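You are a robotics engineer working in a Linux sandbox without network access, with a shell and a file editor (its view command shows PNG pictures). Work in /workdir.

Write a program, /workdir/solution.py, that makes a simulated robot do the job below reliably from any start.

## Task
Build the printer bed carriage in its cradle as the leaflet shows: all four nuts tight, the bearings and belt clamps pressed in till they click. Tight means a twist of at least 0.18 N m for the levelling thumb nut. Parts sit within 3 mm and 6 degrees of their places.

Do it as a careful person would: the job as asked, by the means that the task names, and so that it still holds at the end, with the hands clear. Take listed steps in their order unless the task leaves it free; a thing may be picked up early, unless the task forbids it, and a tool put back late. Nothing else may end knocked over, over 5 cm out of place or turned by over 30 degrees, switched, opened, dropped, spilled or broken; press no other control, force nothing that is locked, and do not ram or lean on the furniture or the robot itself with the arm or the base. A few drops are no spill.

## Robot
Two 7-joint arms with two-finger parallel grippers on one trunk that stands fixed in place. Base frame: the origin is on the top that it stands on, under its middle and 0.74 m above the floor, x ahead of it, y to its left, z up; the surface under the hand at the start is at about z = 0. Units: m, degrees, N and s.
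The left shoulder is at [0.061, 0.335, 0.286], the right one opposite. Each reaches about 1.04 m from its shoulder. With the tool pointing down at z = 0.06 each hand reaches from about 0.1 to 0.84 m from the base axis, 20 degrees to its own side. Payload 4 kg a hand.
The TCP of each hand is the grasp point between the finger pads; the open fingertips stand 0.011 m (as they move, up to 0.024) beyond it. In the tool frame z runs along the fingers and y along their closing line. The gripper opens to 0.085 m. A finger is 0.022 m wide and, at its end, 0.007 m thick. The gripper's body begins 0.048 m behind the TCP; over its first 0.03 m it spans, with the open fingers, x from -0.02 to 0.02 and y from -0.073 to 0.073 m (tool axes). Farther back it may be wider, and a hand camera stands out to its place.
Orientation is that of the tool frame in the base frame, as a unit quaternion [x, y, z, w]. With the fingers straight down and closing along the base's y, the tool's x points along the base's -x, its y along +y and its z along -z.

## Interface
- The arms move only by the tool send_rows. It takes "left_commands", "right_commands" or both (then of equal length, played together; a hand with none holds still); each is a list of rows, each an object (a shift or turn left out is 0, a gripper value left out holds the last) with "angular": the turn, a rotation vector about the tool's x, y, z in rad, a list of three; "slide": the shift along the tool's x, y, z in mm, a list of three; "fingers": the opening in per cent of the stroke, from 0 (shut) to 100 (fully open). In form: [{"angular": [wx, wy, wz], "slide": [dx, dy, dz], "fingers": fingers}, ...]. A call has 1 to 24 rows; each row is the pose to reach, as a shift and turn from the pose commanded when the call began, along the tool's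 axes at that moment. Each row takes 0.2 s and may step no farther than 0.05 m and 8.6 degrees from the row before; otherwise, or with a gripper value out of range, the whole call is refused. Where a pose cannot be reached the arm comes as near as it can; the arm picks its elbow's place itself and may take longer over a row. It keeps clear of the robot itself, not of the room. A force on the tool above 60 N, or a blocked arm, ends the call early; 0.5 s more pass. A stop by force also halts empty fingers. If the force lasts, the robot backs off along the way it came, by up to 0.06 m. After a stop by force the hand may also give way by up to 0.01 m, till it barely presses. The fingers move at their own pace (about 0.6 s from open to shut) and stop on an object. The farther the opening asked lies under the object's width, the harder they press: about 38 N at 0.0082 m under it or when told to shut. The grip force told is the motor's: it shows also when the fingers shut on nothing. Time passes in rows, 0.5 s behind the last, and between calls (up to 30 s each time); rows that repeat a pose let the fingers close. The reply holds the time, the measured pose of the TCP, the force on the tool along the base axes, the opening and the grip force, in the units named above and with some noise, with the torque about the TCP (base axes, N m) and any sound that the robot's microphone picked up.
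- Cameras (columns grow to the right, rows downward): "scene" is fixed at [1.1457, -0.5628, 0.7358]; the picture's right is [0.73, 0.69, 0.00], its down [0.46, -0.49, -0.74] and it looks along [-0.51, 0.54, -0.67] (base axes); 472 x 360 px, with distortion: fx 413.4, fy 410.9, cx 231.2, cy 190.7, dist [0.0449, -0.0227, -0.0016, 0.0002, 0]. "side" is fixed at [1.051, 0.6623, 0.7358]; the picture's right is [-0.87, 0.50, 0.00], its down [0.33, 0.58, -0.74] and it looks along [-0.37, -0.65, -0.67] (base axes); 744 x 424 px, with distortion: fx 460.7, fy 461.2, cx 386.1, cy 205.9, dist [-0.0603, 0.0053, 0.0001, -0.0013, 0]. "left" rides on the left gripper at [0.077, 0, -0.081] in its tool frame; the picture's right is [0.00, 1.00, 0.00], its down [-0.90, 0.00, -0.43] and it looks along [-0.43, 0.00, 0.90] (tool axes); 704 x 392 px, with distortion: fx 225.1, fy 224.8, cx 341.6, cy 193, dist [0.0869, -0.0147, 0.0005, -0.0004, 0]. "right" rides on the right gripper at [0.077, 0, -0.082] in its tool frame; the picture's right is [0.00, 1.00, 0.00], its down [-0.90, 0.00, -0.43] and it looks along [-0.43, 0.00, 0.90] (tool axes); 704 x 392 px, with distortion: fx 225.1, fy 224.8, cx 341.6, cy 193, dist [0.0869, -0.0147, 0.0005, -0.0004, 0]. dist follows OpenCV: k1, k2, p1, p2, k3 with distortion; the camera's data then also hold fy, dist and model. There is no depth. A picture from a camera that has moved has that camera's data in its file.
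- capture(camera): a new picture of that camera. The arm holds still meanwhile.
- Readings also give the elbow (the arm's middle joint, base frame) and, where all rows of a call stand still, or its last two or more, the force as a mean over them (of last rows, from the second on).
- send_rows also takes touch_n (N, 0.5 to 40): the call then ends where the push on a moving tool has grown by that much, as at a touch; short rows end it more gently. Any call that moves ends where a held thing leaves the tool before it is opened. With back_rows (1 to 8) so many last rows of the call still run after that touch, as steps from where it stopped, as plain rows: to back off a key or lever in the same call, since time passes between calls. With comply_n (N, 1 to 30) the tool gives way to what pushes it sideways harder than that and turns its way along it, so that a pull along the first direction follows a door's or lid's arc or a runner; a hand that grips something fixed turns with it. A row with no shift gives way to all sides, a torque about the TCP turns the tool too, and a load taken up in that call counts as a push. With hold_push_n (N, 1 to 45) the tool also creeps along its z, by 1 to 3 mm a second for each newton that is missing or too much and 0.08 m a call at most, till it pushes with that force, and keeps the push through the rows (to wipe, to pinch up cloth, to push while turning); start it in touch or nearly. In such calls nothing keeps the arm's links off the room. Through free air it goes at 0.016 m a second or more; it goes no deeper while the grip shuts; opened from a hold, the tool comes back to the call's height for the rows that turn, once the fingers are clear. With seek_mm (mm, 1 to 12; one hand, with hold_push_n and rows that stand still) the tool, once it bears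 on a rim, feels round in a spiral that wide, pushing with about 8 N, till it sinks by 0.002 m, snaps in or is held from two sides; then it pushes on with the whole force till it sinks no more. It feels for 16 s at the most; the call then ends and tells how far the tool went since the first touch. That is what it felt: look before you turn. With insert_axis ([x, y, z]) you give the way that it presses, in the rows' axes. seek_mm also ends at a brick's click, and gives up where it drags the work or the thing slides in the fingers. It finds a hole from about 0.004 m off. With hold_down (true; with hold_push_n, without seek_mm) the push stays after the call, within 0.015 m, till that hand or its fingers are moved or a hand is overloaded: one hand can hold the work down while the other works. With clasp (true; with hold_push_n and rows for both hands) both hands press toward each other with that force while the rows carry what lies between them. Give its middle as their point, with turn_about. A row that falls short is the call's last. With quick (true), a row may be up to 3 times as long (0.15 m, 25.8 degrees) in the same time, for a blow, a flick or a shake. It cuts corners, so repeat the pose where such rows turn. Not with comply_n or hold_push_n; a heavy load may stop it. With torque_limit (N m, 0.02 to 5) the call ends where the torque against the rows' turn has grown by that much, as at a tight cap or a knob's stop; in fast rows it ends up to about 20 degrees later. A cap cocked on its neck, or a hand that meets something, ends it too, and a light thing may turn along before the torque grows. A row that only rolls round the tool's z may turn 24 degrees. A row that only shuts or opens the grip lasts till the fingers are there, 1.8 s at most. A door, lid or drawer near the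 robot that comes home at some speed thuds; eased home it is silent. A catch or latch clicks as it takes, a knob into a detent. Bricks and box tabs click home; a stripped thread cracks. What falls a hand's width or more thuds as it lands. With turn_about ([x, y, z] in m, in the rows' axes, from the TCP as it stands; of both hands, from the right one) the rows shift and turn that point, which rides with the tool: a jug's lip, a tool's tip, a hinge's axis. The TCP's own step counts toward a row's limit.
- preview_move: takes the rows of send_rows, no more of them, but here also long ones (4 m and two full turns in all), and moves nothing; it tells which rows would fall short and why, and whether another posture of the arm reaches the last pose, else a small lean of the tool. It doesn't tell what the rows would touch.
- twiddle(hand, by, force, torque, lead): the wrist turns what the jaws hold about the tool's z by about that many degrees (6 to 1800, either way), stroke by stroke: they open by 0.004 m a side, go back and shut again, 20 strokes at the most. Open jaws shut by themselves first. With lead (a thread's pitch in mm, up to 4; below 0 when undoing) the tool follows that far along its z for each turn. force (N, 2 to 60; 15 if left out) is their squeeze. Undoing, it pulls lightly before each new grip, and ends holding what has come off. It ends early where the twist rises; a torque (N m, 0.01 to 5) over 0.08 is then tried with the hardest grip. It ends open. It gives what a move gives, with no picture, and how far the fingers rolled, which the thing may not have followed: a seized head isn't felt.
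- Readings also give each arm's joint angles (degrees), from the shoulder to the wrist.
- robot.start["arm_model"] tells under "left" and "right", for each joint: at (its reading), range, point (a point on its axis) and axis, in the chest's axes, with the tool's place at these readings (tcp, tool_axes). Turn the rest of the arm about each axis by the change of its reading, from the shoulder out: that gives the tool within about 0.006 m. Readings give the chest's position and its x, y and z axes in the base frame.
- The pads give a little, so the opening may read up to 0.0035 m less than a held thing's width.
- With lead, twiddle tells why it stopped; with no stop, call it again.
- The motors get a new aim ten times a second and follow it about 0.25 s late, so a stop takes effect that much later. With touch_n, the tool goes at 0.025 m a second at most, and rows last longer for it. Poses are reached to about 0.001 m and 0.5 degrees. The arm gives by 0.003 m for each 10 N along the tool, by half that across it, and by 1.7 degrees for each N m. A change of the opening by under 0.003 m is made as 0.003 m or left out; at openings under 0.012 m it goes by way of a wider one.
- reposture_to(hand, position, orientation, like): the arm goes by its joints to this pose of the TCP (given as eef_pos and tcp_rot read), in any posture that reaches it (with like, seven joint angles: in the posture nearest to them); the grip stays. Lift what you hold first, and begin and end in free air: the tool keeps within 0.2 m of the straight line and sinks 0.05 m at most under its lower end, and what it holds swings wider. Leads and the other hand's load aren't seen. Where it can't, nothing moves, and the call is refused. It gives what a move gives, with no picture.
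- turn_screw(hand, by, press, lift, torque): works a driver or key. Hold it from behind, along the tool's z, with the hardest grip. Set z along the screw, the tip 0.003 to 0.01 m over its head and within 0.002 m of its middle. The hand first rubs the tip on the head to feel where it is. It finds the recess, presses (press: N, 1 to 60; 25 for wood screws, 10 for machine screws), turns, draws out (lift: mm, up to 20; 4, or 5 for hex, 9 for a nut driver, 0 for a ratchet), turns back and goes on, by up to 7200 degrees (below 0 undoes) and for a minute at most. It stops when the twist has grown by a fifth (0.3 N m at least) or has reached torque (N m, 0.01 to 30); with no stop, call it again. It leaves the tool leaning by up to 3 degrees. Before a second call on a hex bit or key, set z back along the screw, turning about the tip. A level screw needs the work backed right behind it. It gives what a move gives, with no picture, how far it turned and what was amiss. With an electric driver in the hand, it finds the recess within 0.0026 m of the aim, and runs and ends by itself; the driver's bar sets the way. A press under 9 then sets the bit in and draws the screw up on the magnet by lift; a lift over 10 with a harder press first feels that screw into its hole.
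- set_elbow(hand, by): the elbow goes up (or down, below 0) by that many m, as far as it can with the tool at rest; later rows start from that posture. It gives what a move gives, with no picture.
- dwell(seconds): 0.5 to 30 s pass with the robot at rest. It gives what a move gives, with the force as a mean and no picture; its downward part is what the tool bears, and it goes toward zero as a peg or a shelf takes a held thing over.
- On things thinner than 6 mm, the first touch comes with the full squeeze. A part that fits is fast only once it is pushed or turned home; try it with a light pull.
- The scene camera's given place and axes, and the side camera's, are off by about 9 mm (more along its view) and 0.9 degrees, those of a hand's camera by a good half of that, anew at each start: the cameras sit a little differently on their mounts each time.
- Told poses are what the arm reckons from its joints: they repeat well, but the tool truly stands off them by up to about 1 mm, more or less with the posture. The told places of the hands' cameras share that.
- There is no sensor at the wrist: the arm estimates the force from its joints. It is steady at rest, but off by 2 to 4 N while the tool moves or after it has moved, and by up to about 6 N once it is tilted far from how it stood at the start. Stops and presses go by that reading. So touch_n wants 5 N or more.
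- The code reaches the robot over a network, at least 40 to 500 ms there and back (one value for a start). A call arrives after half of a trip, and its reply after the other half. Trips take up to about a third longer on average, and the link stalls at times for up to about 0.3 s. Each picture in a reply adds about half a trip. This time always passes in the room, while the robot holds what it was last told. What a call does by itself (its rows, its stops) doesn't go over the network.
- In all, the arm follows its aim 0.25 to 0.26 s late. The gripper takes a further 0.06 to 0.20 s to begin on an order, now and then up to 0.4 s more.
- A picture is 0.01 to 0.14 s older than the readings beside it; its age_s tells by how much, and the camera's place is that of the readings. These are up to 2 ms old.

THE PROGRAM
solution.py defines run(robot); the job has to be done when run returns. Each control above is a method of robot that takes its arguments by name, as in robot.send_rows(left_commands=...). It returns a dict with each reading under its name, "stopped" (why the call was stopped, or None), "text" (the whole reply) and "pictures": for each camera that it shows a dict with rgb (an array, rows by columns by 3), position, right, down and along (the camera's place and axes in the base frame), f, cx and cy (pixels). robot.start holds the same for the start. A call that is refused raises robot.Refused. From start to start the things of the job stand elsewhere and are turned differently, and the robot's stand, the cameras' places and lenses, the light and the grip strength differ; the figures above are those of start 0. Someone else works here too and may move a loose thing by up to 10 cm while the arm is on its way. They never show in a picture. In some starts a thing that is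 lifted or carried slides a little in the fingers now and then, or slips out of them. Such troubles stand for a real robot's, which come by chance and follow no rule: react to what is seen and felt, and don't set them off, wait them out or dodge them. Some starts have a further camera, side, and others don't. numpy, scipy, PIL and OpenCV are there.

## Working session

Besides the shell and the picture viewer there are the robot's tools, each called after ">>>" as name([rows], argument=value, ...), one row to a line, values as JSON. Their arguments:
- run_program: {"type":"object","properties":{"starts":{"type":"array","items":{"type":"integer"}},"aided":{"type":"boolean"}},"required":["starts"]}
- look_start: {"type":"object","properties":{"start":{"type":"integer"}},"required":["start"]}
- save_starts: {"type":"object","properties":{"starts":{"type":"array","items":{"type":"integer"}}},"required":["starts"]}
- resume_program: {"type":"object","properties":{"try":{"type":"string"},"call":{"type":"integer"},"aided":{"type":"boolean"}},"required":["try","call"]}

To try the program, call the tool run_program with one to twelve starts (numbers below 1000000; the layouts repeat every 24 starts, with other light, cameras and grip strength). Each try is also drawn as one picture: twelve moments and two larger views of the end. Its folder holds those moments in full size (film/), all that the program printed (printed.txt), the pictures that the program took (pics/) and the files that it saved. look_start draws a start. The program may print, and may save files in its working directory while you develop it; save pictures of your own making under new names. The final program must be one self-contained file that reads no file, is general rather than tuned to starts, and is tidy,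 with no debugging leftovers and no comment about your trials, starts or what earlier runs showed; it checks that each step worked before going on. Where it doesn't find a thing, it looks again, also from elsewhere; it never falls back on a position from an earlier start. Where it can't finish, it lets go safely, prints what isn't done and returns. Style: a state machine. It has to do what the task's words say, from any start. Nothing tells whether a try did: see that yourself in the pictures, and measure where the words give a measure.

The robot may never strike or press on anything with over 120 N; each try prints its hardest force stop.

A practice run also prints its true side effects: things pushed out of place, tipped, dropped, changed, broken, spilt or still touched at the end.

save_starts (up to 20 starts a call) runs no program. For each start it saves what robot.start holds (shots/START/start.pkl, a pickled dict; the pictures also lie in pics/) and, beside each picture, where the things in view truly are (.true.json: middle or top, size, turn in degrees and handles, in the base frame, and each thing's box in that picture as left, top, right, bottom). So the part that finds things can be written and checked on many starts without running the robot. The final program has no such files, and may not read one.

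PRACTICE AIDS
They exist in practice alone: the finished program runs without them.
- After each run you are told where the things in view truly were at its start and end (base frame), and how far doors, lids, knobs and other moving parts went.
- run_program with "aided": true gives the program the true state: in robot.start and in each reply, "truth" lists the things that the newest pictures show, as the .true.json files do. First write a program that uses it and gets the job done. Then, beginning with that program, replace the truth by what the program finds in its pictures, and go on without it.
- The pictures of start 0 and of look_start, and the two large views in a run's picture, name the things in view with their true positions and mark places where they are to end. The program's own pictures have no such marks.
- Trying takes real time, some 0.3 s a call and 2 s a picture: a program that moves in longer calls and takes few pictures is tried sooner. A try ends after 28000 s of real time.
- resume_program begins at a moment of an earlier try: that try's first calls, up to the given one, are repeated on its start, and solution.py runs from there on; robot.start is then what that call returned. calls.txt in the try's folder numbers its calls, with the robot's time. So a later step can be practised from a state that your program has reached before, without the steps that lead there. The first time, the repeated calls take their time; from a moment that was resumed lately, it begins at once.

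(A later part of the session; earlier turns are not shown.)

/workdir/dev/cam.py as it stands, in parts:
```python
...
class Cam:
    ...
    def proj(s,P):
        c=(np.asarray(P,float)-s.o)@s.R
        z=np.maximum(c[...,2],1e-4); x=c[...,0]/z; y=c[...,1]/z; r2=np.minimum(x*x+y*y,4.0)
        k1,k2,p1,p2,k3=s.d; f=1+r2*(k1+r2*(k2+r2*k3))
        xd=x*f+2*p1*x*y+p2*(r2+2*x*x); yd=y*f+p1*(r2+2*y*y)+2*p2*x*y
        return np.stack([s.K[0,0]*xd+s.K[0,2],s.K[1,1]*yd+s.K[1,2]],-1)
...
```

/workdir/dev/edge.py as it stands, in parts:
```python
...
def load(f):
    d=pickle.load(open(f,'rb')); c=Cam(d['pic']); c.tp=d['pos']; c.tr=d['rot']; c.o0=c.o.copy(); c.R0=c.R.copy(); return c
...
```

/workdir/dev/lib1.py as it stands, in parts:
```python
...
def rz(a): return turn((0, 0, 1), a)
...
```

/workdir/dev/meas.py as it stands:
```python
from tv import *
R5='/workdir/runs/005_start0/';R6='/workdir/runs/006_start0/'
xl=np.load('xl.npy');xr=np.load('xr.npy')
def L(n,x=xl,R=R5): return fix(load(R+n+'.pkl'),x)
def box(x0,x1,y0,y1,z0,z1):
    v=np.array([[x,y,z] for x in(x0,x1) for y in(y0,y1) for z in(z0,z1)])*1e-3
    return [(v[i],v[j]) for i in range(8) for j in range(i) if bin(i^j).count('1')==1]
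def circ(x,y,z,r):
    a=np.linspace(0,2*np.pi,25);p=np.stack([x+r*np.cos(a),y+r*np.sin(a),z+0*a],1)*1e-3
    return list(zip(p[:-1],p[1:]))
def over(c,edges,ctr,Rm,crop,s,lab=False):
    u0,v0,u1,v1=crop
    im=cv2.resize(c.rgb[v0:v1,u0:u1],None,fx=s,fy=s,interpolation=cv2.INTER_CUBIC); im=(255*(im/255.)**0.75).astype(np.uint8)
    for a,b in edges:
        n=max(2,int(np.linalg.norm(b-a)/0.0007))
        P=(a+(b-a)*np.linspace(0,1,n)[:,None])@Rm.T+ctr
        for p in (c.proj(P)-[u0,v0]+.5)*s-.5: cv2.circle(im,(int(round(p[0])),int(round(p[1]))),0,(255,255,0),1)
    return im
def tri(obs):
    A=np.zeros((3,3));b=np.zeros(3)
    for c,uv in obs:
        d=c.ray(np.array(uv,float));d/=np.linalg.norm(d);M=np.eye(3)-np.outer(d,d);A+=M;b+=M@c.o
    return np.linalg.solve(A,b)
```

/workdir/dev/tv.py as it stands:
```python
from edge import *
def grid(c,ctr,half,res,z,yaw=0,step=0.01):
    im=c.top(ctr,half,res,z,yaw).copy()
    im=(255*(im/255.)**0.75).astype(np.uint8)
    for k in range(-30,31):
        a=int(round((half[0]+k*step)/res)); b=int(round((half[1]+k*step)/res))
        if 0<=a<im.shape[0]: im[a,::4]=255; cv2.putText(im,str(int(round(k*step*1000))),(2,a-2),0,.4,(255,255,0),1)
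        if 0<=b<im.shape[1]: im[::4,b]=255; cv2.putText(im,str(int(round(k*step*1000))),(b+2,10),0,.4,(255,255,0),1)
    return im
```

View /workdir/v/a.png

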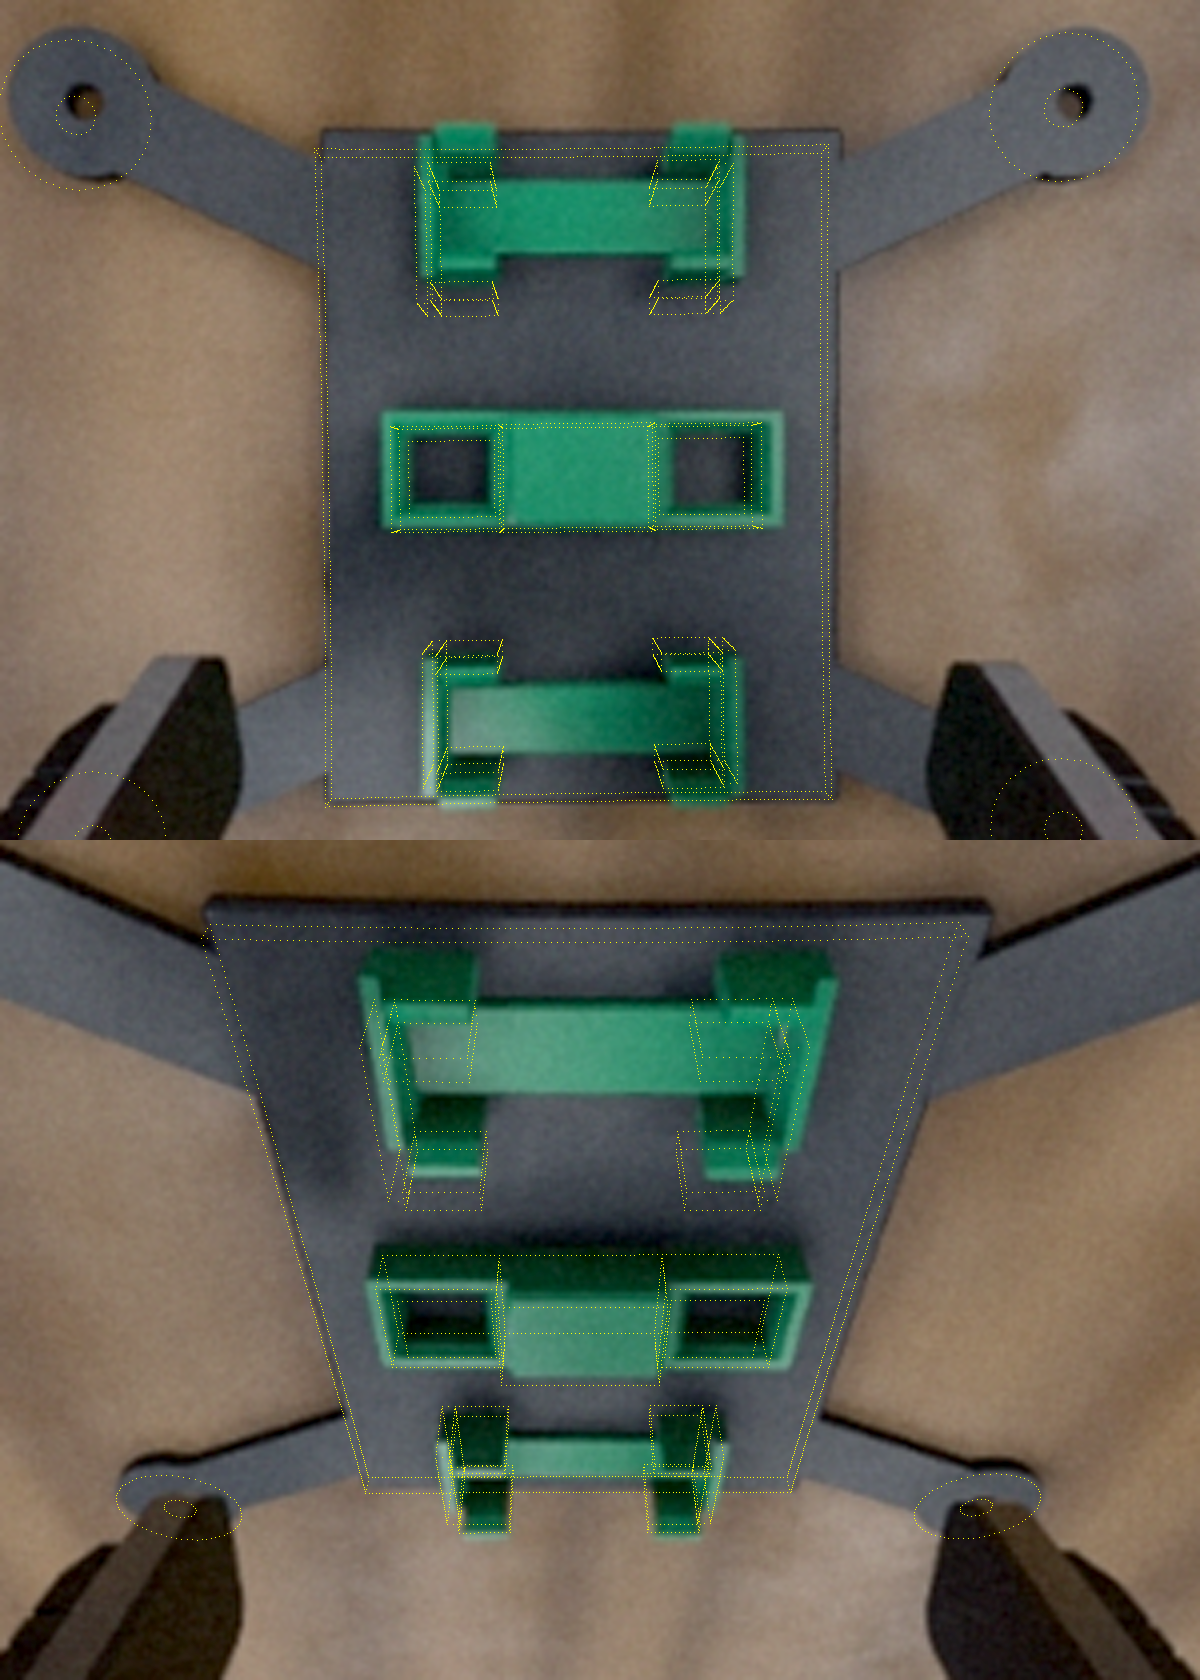

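```bash
cd /workdir/dev; cat > sil.py <<'E'
from meas import *
def Box(x0,x1,y0,y1,z0,z1): return np.array([[x,y,z] for x in(x0,x1) for y in(y0,y1) for z in(z0,z1)])*1e-3
def Cyl(x,y,z0,z1,r,n=24):
    a=np.arange(n)*2*np.pi/n
    return np.vstack([np.stack([x+r*np.cos(a),y+r*np.sin(a),z+0*a],1) for z in(z0,z1)])*1e-3
def flat(c,P):
    q=(P-c.o)@c.R; return q[:,:2]/np.maximum(q[:,2:],1e-3)*c.K[0,0]
def outline(c,solids,occ=(),step=2.0):
    hulls=[]
    for s in list(solids)+list(occ):
        p=flat(c,s); i=cv2.convexHull(p.astype(np.float32),returnPoints=False)[:,0]; h=p[i]; e=np.roll(h,-1,0)-h
        l=np.linalg.norm(e,axis=1); n=np.stack([e[:,1],-e[:,0]],1)/np.maximum(l,1e-9)[:,None]
        if ((h-h.mean(0))*n).sum()<0: n=-n
        hulls.append((i,h,n,l))
    A=[];B=[];F=[];N=[];off=0
    for k,s in enumerate(solids):
        i,h,n,l=hulls[k]; cum=np.r_[0,np.cumsum(l)]; t=np.arange(step/2,cum[-1],step); e=np.searchsorted(cum,t)-1; f=(t-cum[e])/l[e]
        p=h[e]+(np.roll(h,-1,0)-h)[e]*f[:,None]+n[e]*1.5; ok=np.ones(len(t),bool)
        for m,(_,h2,n2,_) in enumerate(hulls):
            if m!=k: ok&=(p@n2.T-(h2*n2).sum(1)).max(1)>(1.0 if m<len(solids) else 4)
        A+=list(off+i[e][ok]);B+=list(off+np.roll(i,-1)[e][ok]);F+=list(f[ok]);N+=list(n[e][ok]);off+=len(s)
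    return np.array(A),np.array(B),np.array(F)[:,None],np.array(N)
def search(c,uv,n,feat,reach):
    s=np.arange(-reach-2,reach+2.01,0.25); t=n[:,::-1]*[1,-1]
    g=uv[:,None,None]+s[None,:,None,None]*n[:,None,None]+np.array([-.7,0,.7])[None,None,:,None]*t[:,None,None]
    pr=map_coordinates(feat,[g[...,1],g[...,0]],order=1,mode='nearest').mean(2)
    d=pr[:,:-8]-pr[:,8:]; sc=s[4:-4]
    k=4+np.argmax(d[:,4:-4],1); i=np.arange(len(k)); a,b,cc=d[i,k-3],d[i,k],d[i,k+3]
    off=sc[k]+np.clip(0.75*(a-cc)/(2*(a-2*b+cc)-1e-9),-.5,.5)
    H,W=feat.shape; ok=(uv[:,0]>6)&(uv[:,0]<W-7)&(uv[:,1]>6)&(uv[:,1]<H-7)&~((uv[:,1]>222)&(np.abs(uv[:,0]-345)>68))
    return uv+off[:,None]*n,b*ok
def fit(cams,groups,x,reaches=(5,3,2,2),prior=None):
    names=list(x); v=np.array([x[k] for k in names],float); v0=v.copy()
    from types import SimpleNamespace as S
    mk=lambda v:S(**dict(zip(names,v)))
    for reach in reaches:
        obs=[]
        for c in cams:
            for model,ff,thr in groups:
                sol,occ=model(mk(v)); A,B,F,N=outline(c,sol,occ); V=np.vstack(sol); uv=c.proj(V[A]*(1-F)+V[B]*F)
                e,w=search(c,uv,N,ff(c.rgb.astype(float)),reach); ok=w>thr
                obs.append((c,model,A[ok],B[ok],F[ok],N[ok],e[ok]))
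        def res(v):
            o=[];cache={}
            for c,model,A,B,F,N,e in obs:
                if model not in cache: cache[model]=np.vstack(model(mk(v))[0])
                V=cache[model]; o.append(((c.proj(V[A]*(1-F)+V[B]*F)-e)*N).sum(1))
            return np.concatenate(o+[(v-v0)*0.05])
        r=least_squares(res,v,loss='soft_l1',f_scale=0.3); v=r.x
    print(len(r.fun),'rms %.2f'%np.sqrt(np.mean(r.fun**2)),' '.join('%s=%.2f'%kv for kv in zip(names,v)))
    return mk(v),obs
def show(obs,crop,s,out='/workdir/v/a.png',cols=2):
    ims={}
    for c,model,A,B,F,N,e in obs:
        u0,v0,u1,v1=crop
        if c not in ims: ims[c]=(255*(cv2.resize(c.rgb[v0:v1,u0:u1],None,fx=s,fy=s,interpolation=cv2.INTER_CUBIC)/255.)**.75).astype(np.uint8)
        for p in (e-[u0,v0]+.5)*s-.5: cv2.circle(ims[c],(int(round(p[0])),int(round(p[1]))),1,(0,255,255),-1)
    l=list(ims.values()); l+=[l[0]*0]*(-len(l)%cols)
    cv2.imwrite(out,np.vstack([np.hstack(l[i:i+cols]) for i in range(0,len(l),cols)])[:,:,::-1])
def place(sol,p): return [s@rz(np.radians(p.yaw)).T+np.array([p.x,p.y,0])*1e-3 for s in sol]
E
cat > m1.py <<'E'
from sil import *
def green(p):
    S=[Box(-p.bx,p.bx,-p.by,p.by,p.t,p.bz),Box(-p.px,p.px,-p.py,p.py,p.t,p.pz)]
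    for t in(1,-1):
        y=t*p.cy; S.append(Box(-p.e1,p.e1,y-p.fw,y+p.fw,p.t,p.fz))
        for s in(1,-1):
            S.append(Box(s*(p.e1-2.5),s*p.e1,y-p.ew,y+p.ew,p.t,p.ez))
            for w in(1,-1): S.append(Box(s*p.l0,s*(p.e1-2.5),y+w*p.li,y+w*p.lo,p.t,p.lz))
    return place(S,p),[]
def dark(p):
    S=[Box(-p.hx,p.hx,-p.hy,p.hy,0,p.t)]
    for s in(1,-1):
        for t in(1,-1):
            S.append(Cyl(s*p.sx,t*p.sy,0,p.t,p.r))
            a=Box(-55,0,-p.aw,p.aw,0,p.t)@rz(np.radians(p.aa)).T+np.array([p.sx,p.sy,0])*1e-3
            S.append(a*[s,t,1])
    return place(S,p),green(p)[0]
def holes(p): return place([Cyl(s*p.sx,t*p.sy,p.t-0.01,p.t,p.hr) for s in(1,-1) for t in(1,-1)],p),[]
x=dict(x=687,y=358,yaw=1.3,t=4,bx=13,by=9.5,bz=15,px=33,py=9.5,pz=12,cy=43,fw=6,fz=6,e1=26.5,ew=11,ez=16,l0=14,li=8,lo=11,lz=18,hx=46,hy=60,sx=85,sy=63,r=12.5,aw=8,aa=24)
p,obs=fit([L('plate%d'%i) for i in(2,3,4)]+[L('plate1')],[(green,lambda f:f[...,1]-f[...,0],10),(dark,lambda f:f[...,2]*.5-f[...,0],10)],x)
def pock(p2):
    return place([Box(s*p2.i0,s*p2.i1,-p2.iy,p2.iy,p.t,p.t+.01) for s in(1,-1)],p),[]
c=L('plate3'); im=grid(c,[p.x*1e-3,p.y*1e-3],(0.04,0.06),0.0001,p.pz*1e-3,p.yaw,0.005); cv2.imwrite('/workdir/v/b.png',im[:,:,::-1])
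# bed
def bed(p): return place([Box(-p.hx,p.hx,-p.hy,p.hy,0,p.t)],p),studs(p)[0]
def studs(p): return place([Cyl(s*p.sx,t*p.sy,p.t,p.sz,p.sr) for s in(1,-1) for t in(1,-1)],p),[]
def block(p): return place([Box(p.ox-p.bx,p.ox+p.bx,p.oy-p.by,p.oy+p.by,p.t,p.bz)],p),[]
def red(p): return place([Box(-p.rx,p.rx,-p.ry,p.ry,p.t-.01,p.t)],p),studs(p)[0]
x=dict(x=745,y=-249,yaw=92,hx=100,hy=78,t=3,sx=85,sy=63,sz=34,sr=2.5,bx=15,by=10,bz=17,ox=0,oy=0,rx=97,ry=75)
cams=[L('b%d'%i,xr,R6) for i in range(5)]
p,obs=fit(cams,[(bed,lambda f:f[...,2],25),(studs,lambda f:f[...,2]-f[...,0]*.5,15),(block,lambda f:f[...,2]-f[...,0]*.7,15),(red,lambda f:f[...,0]*.5-f[...,1],15)],x)
show(obs,(150,30,550,330),2)
def clamp(p): return place([Box(-p.hw,p.hw,-10,p.m,0,2*p.hh),Box(-p.tw,p.tw,p.m,p.e,p.hh-p.th,p.hh+p.th)],p),[]
x=dict(x=565,y=-25,yaw=-10,hw=9,m=0,hh=8,tw=7,th=6,e=10)
p,obs=fit([L('clamp%d'%i) for i in(1,2,3)],[(clamp,lambda f:f[...,0]-1.6*f[...,1],8)],x)
x=dict(x=839,y=190,yaw=72,hw=9,m=0,hh=8,tw=7,th=6,e=10)
p,obs=fit([L('k%d'%i,xl,R6) for i in(0,1)],[(clamp,lambda f:f[...,0]-1.6*f[...,1],8)],x)
def nut(p): return place([Cyl(0,0,p.z0,p.z1,p.r,48)],p),[]
p,obs=fit([L('nut%d'%i) for i in(0,1)],[(nut,lambda f:f[...,0]-1.6*f[...,1],8)],dict(x=498,y=390,yaw=0,z0=0,z1=13,r=15.5))
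E
python3 m1.py
```

```text
3177 rms 0.52 x=686.00 y=356.42 yaw=0.48 t=4.48 bx=12.27 by=9.57 bz=15.11 px=33.58 py=9.71 pz=13.30 cy=44.06 fw=5.59 fz=7.48 e1=26.99 ew=11.34 ez=12.66 l0=14.52 li=8.25 lo=11.38 lz=17.71 hx=45.54 hy=59.55 sx=84.89 sy=63.08 r=12.38 aw=8.27 aa=25.16
3551 rms 0.72 x=743.88 y=-250.07 yaw=91.10 hx=99.45 hy=77.21 t=4.92 sx=84.94 sy=63.00 sz=33.77 sr=2.15 bx=15.54 by=10.99 bz=18.18 ox=0.17 oy=-0.15 rx=96.83 ry=74.48
205 rms 1.06 x=563.56 y=-26.63 yaw=-8.66 hw=8.47 m=0.59 hh=8.07 tw=6.63 th=5.55 e=10.17
143 rms 0.74 x=837.83 y=188.61 yaw=74.34 hw=9.24 m=-0.41 hh=7.91 tw=7.77 th=6.02 e=10.17
158 rms 0.42 x=497.16 y=389.20 yaw=-2.42 z0=3.55 z1=13.19 r=15.59
```

View /workdir/v/b.png

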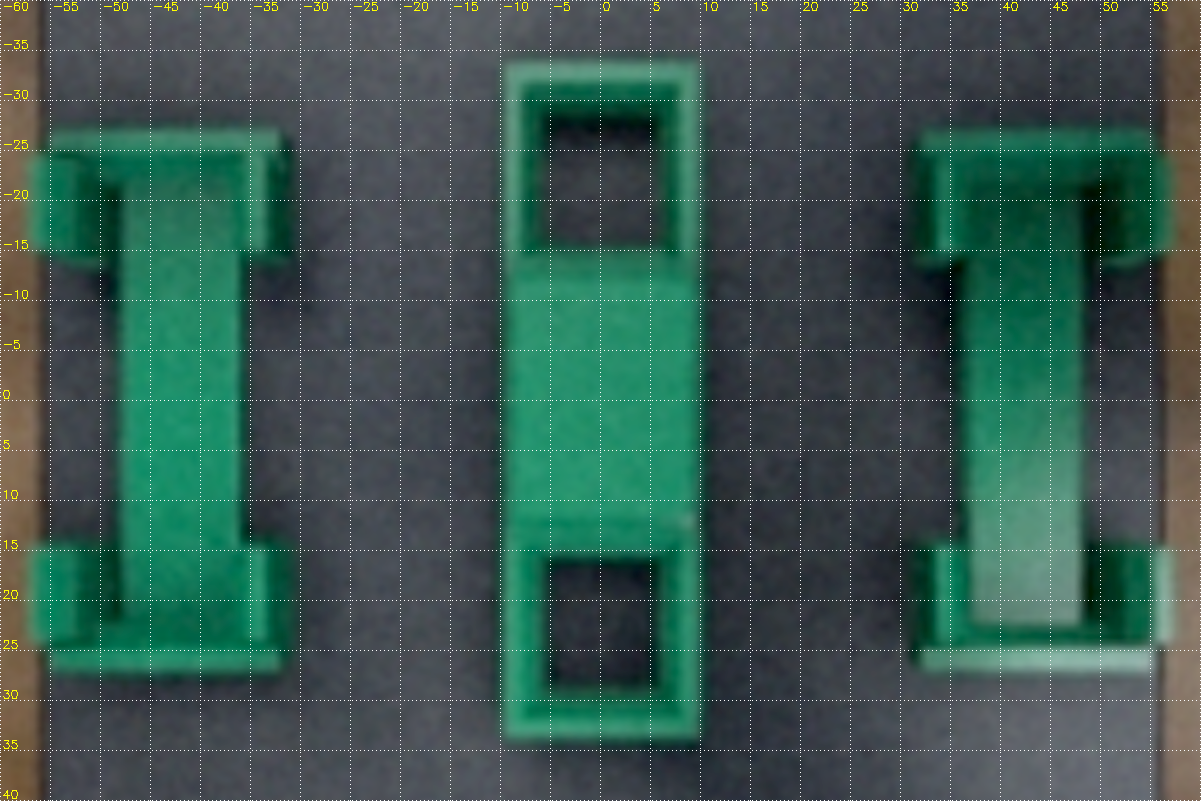

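```bash
cd /workdir/dev
cat > m2.py <<'E'
from sil import *
cs=[]
for w,n in((85.2,'f85'),(50.4,'f50'),(30.5,'f30'),(15.1,'f15'),(0,'f0')):
    c=L(n,xl,R6); c.w=w; cs.append(c)
print('mount',c.tr.T@(c.o0-c.tp),c.tr.T@c.R0)
def ext(w): return np.sqrt(57.15**2-(37.6-(85-w)/2)**2)-43.04
ims=[]
for c in cs:
    E=[];w=c.w;t=10.5+ext(w)
    for s in(1,-1):
        E+=box(-11,11,s*w/2,s*(w/2+7),t-37.5,t)
    ims.append(over(c,E,c.tp,c.tr,(210,205,490,355),3))
cv2.imwrite('/workdir/v/a.png',np.vstack([np.hstack(ims[:2]),np.hstack([ims[3],ims[4]])])[:,:,::-1])
E
python3 m2.py; cat > col.py <<'E'
from cam import *
import json
cr=pickle.load(open('cradles.pkl','rb'))
rows=[];S={}
for s in range(24):
    d=pickle.load(open(f'/workdir/shots/{s}/start.pkl','rb'))
    for cn in('left','right'):
        c=Cam(d['pictures'][cn]); T=json.load(open(f'/workdir/shots/{s}/pics/000_{cn}.true.json'))['things']
        tiles=[]
        for nm in('levelling thumb nut','belt clamp','levelling spring','linear bearing'):
            ts=[t for t in T if t['name']==nm]; ts.sort(key=lambda t:np.hypot((t['box'][0]+t['box'][2])/2-342,(t['box'][1]+t['box'][3])/2-170))
            if ts:
                b=ts[0]['box']; tiles.append(cv2.resize(cv2.getRectSubPix(c.rgb,(36,36),((b[0]+b[2])/2,(b[1]+b[3])/2)),(72,72),interpolation=cv2.INTER_CUBIC))
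            else: tiles.append(np.zeros((72,72,3),np.uint8))
        rows.append(np.hstack(tiles))
cv2.imwrite('/workdir/v/b.png',np.vstack([np.hstack(rows[i:i+4]) for i in range(0,48,4)])[:,:,::-1])
E
python3 col.py
```

```text
mount [ 0.0762  0.0009 -0.0821] [[-0.0001 -0.9023 -0.4312]
 [ 1.     -0.0003  0.0004]
 [-0.0005 -0.4312  0.9023]]Traceback (most recent call last):
  File "/workdir/dev/col.py", line 11, in <module>
    ts=[t for t in T if t['name']==nm]; ts.sort(key=lambda t:np.hypot((t['box'][0]+t['box'][2])/2-342,(t['box'][1]+t['box'][3])/2-170))
                                        ~~~~~~~^^^^^^^^^^^^^^^^^^^^^^^^^^^^^^^^^^^^^^^^^^^^^^^^^^^^^^^^^^^^^^^^^^^^^^^^^^^^^^^^^^^^^^^^
  File "/workdir/dev/col.py", line 11, in <lambda>
    ts=[t for t in T if t['name']==nm]; ts.sort(key=lambda t:np.hypot((t['box'][0]+t['box'][2])/2-342,(t['box'][1]+t['box'][3])/2-170))
                                                                       ~^^^^^^^
KeyError: 'box'
```

View /workdir/v/a.png

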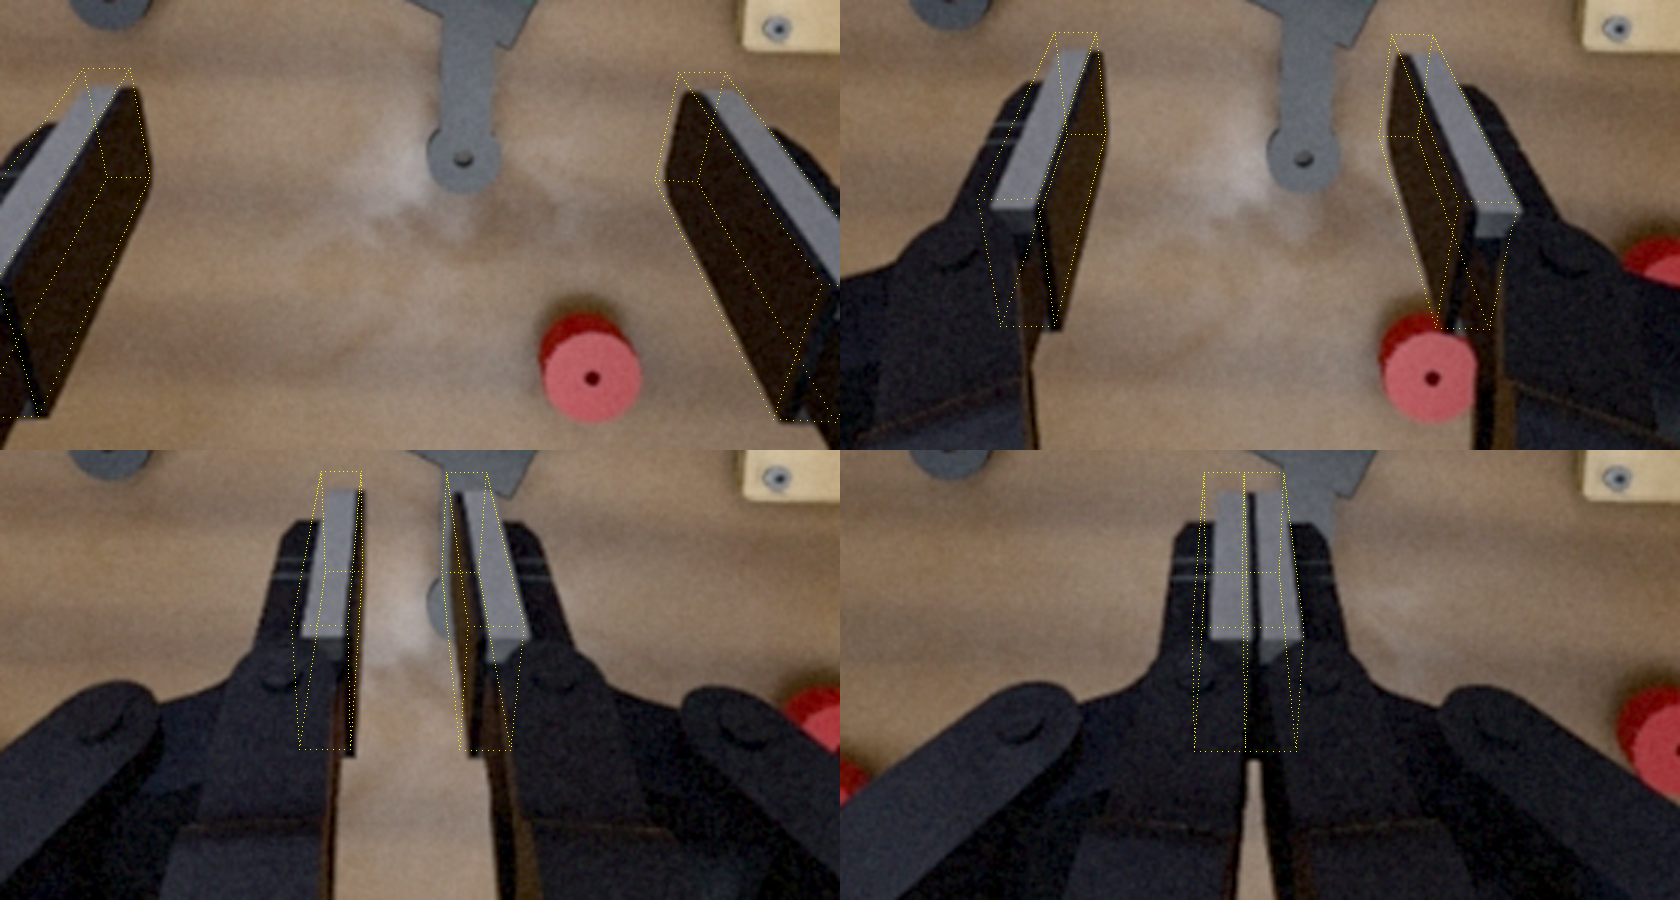

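View /workdir/v/b.png

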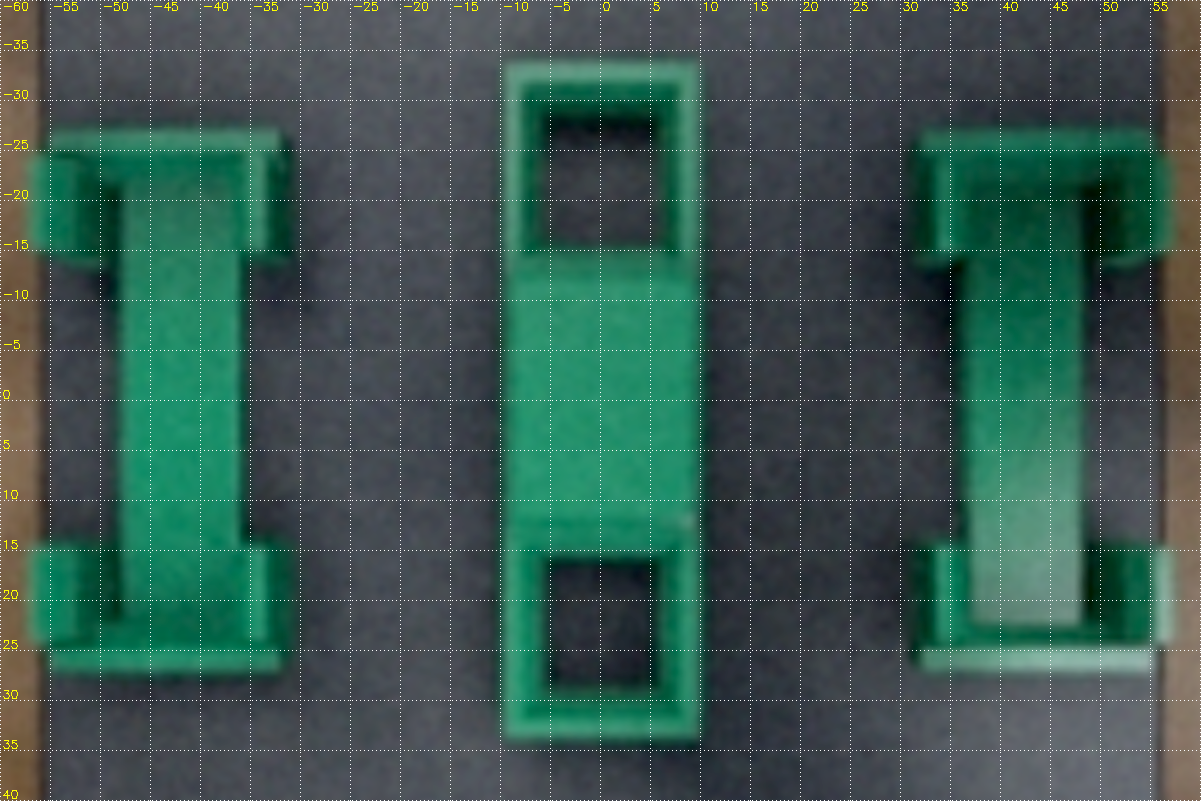

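```bash
cd /workdir/dev; sed -i "s/if t\['name'\]==nm\]/if t['name']==nm and 'box' in t]/" col.py; python3 col.py
```

```text
(no output)
```

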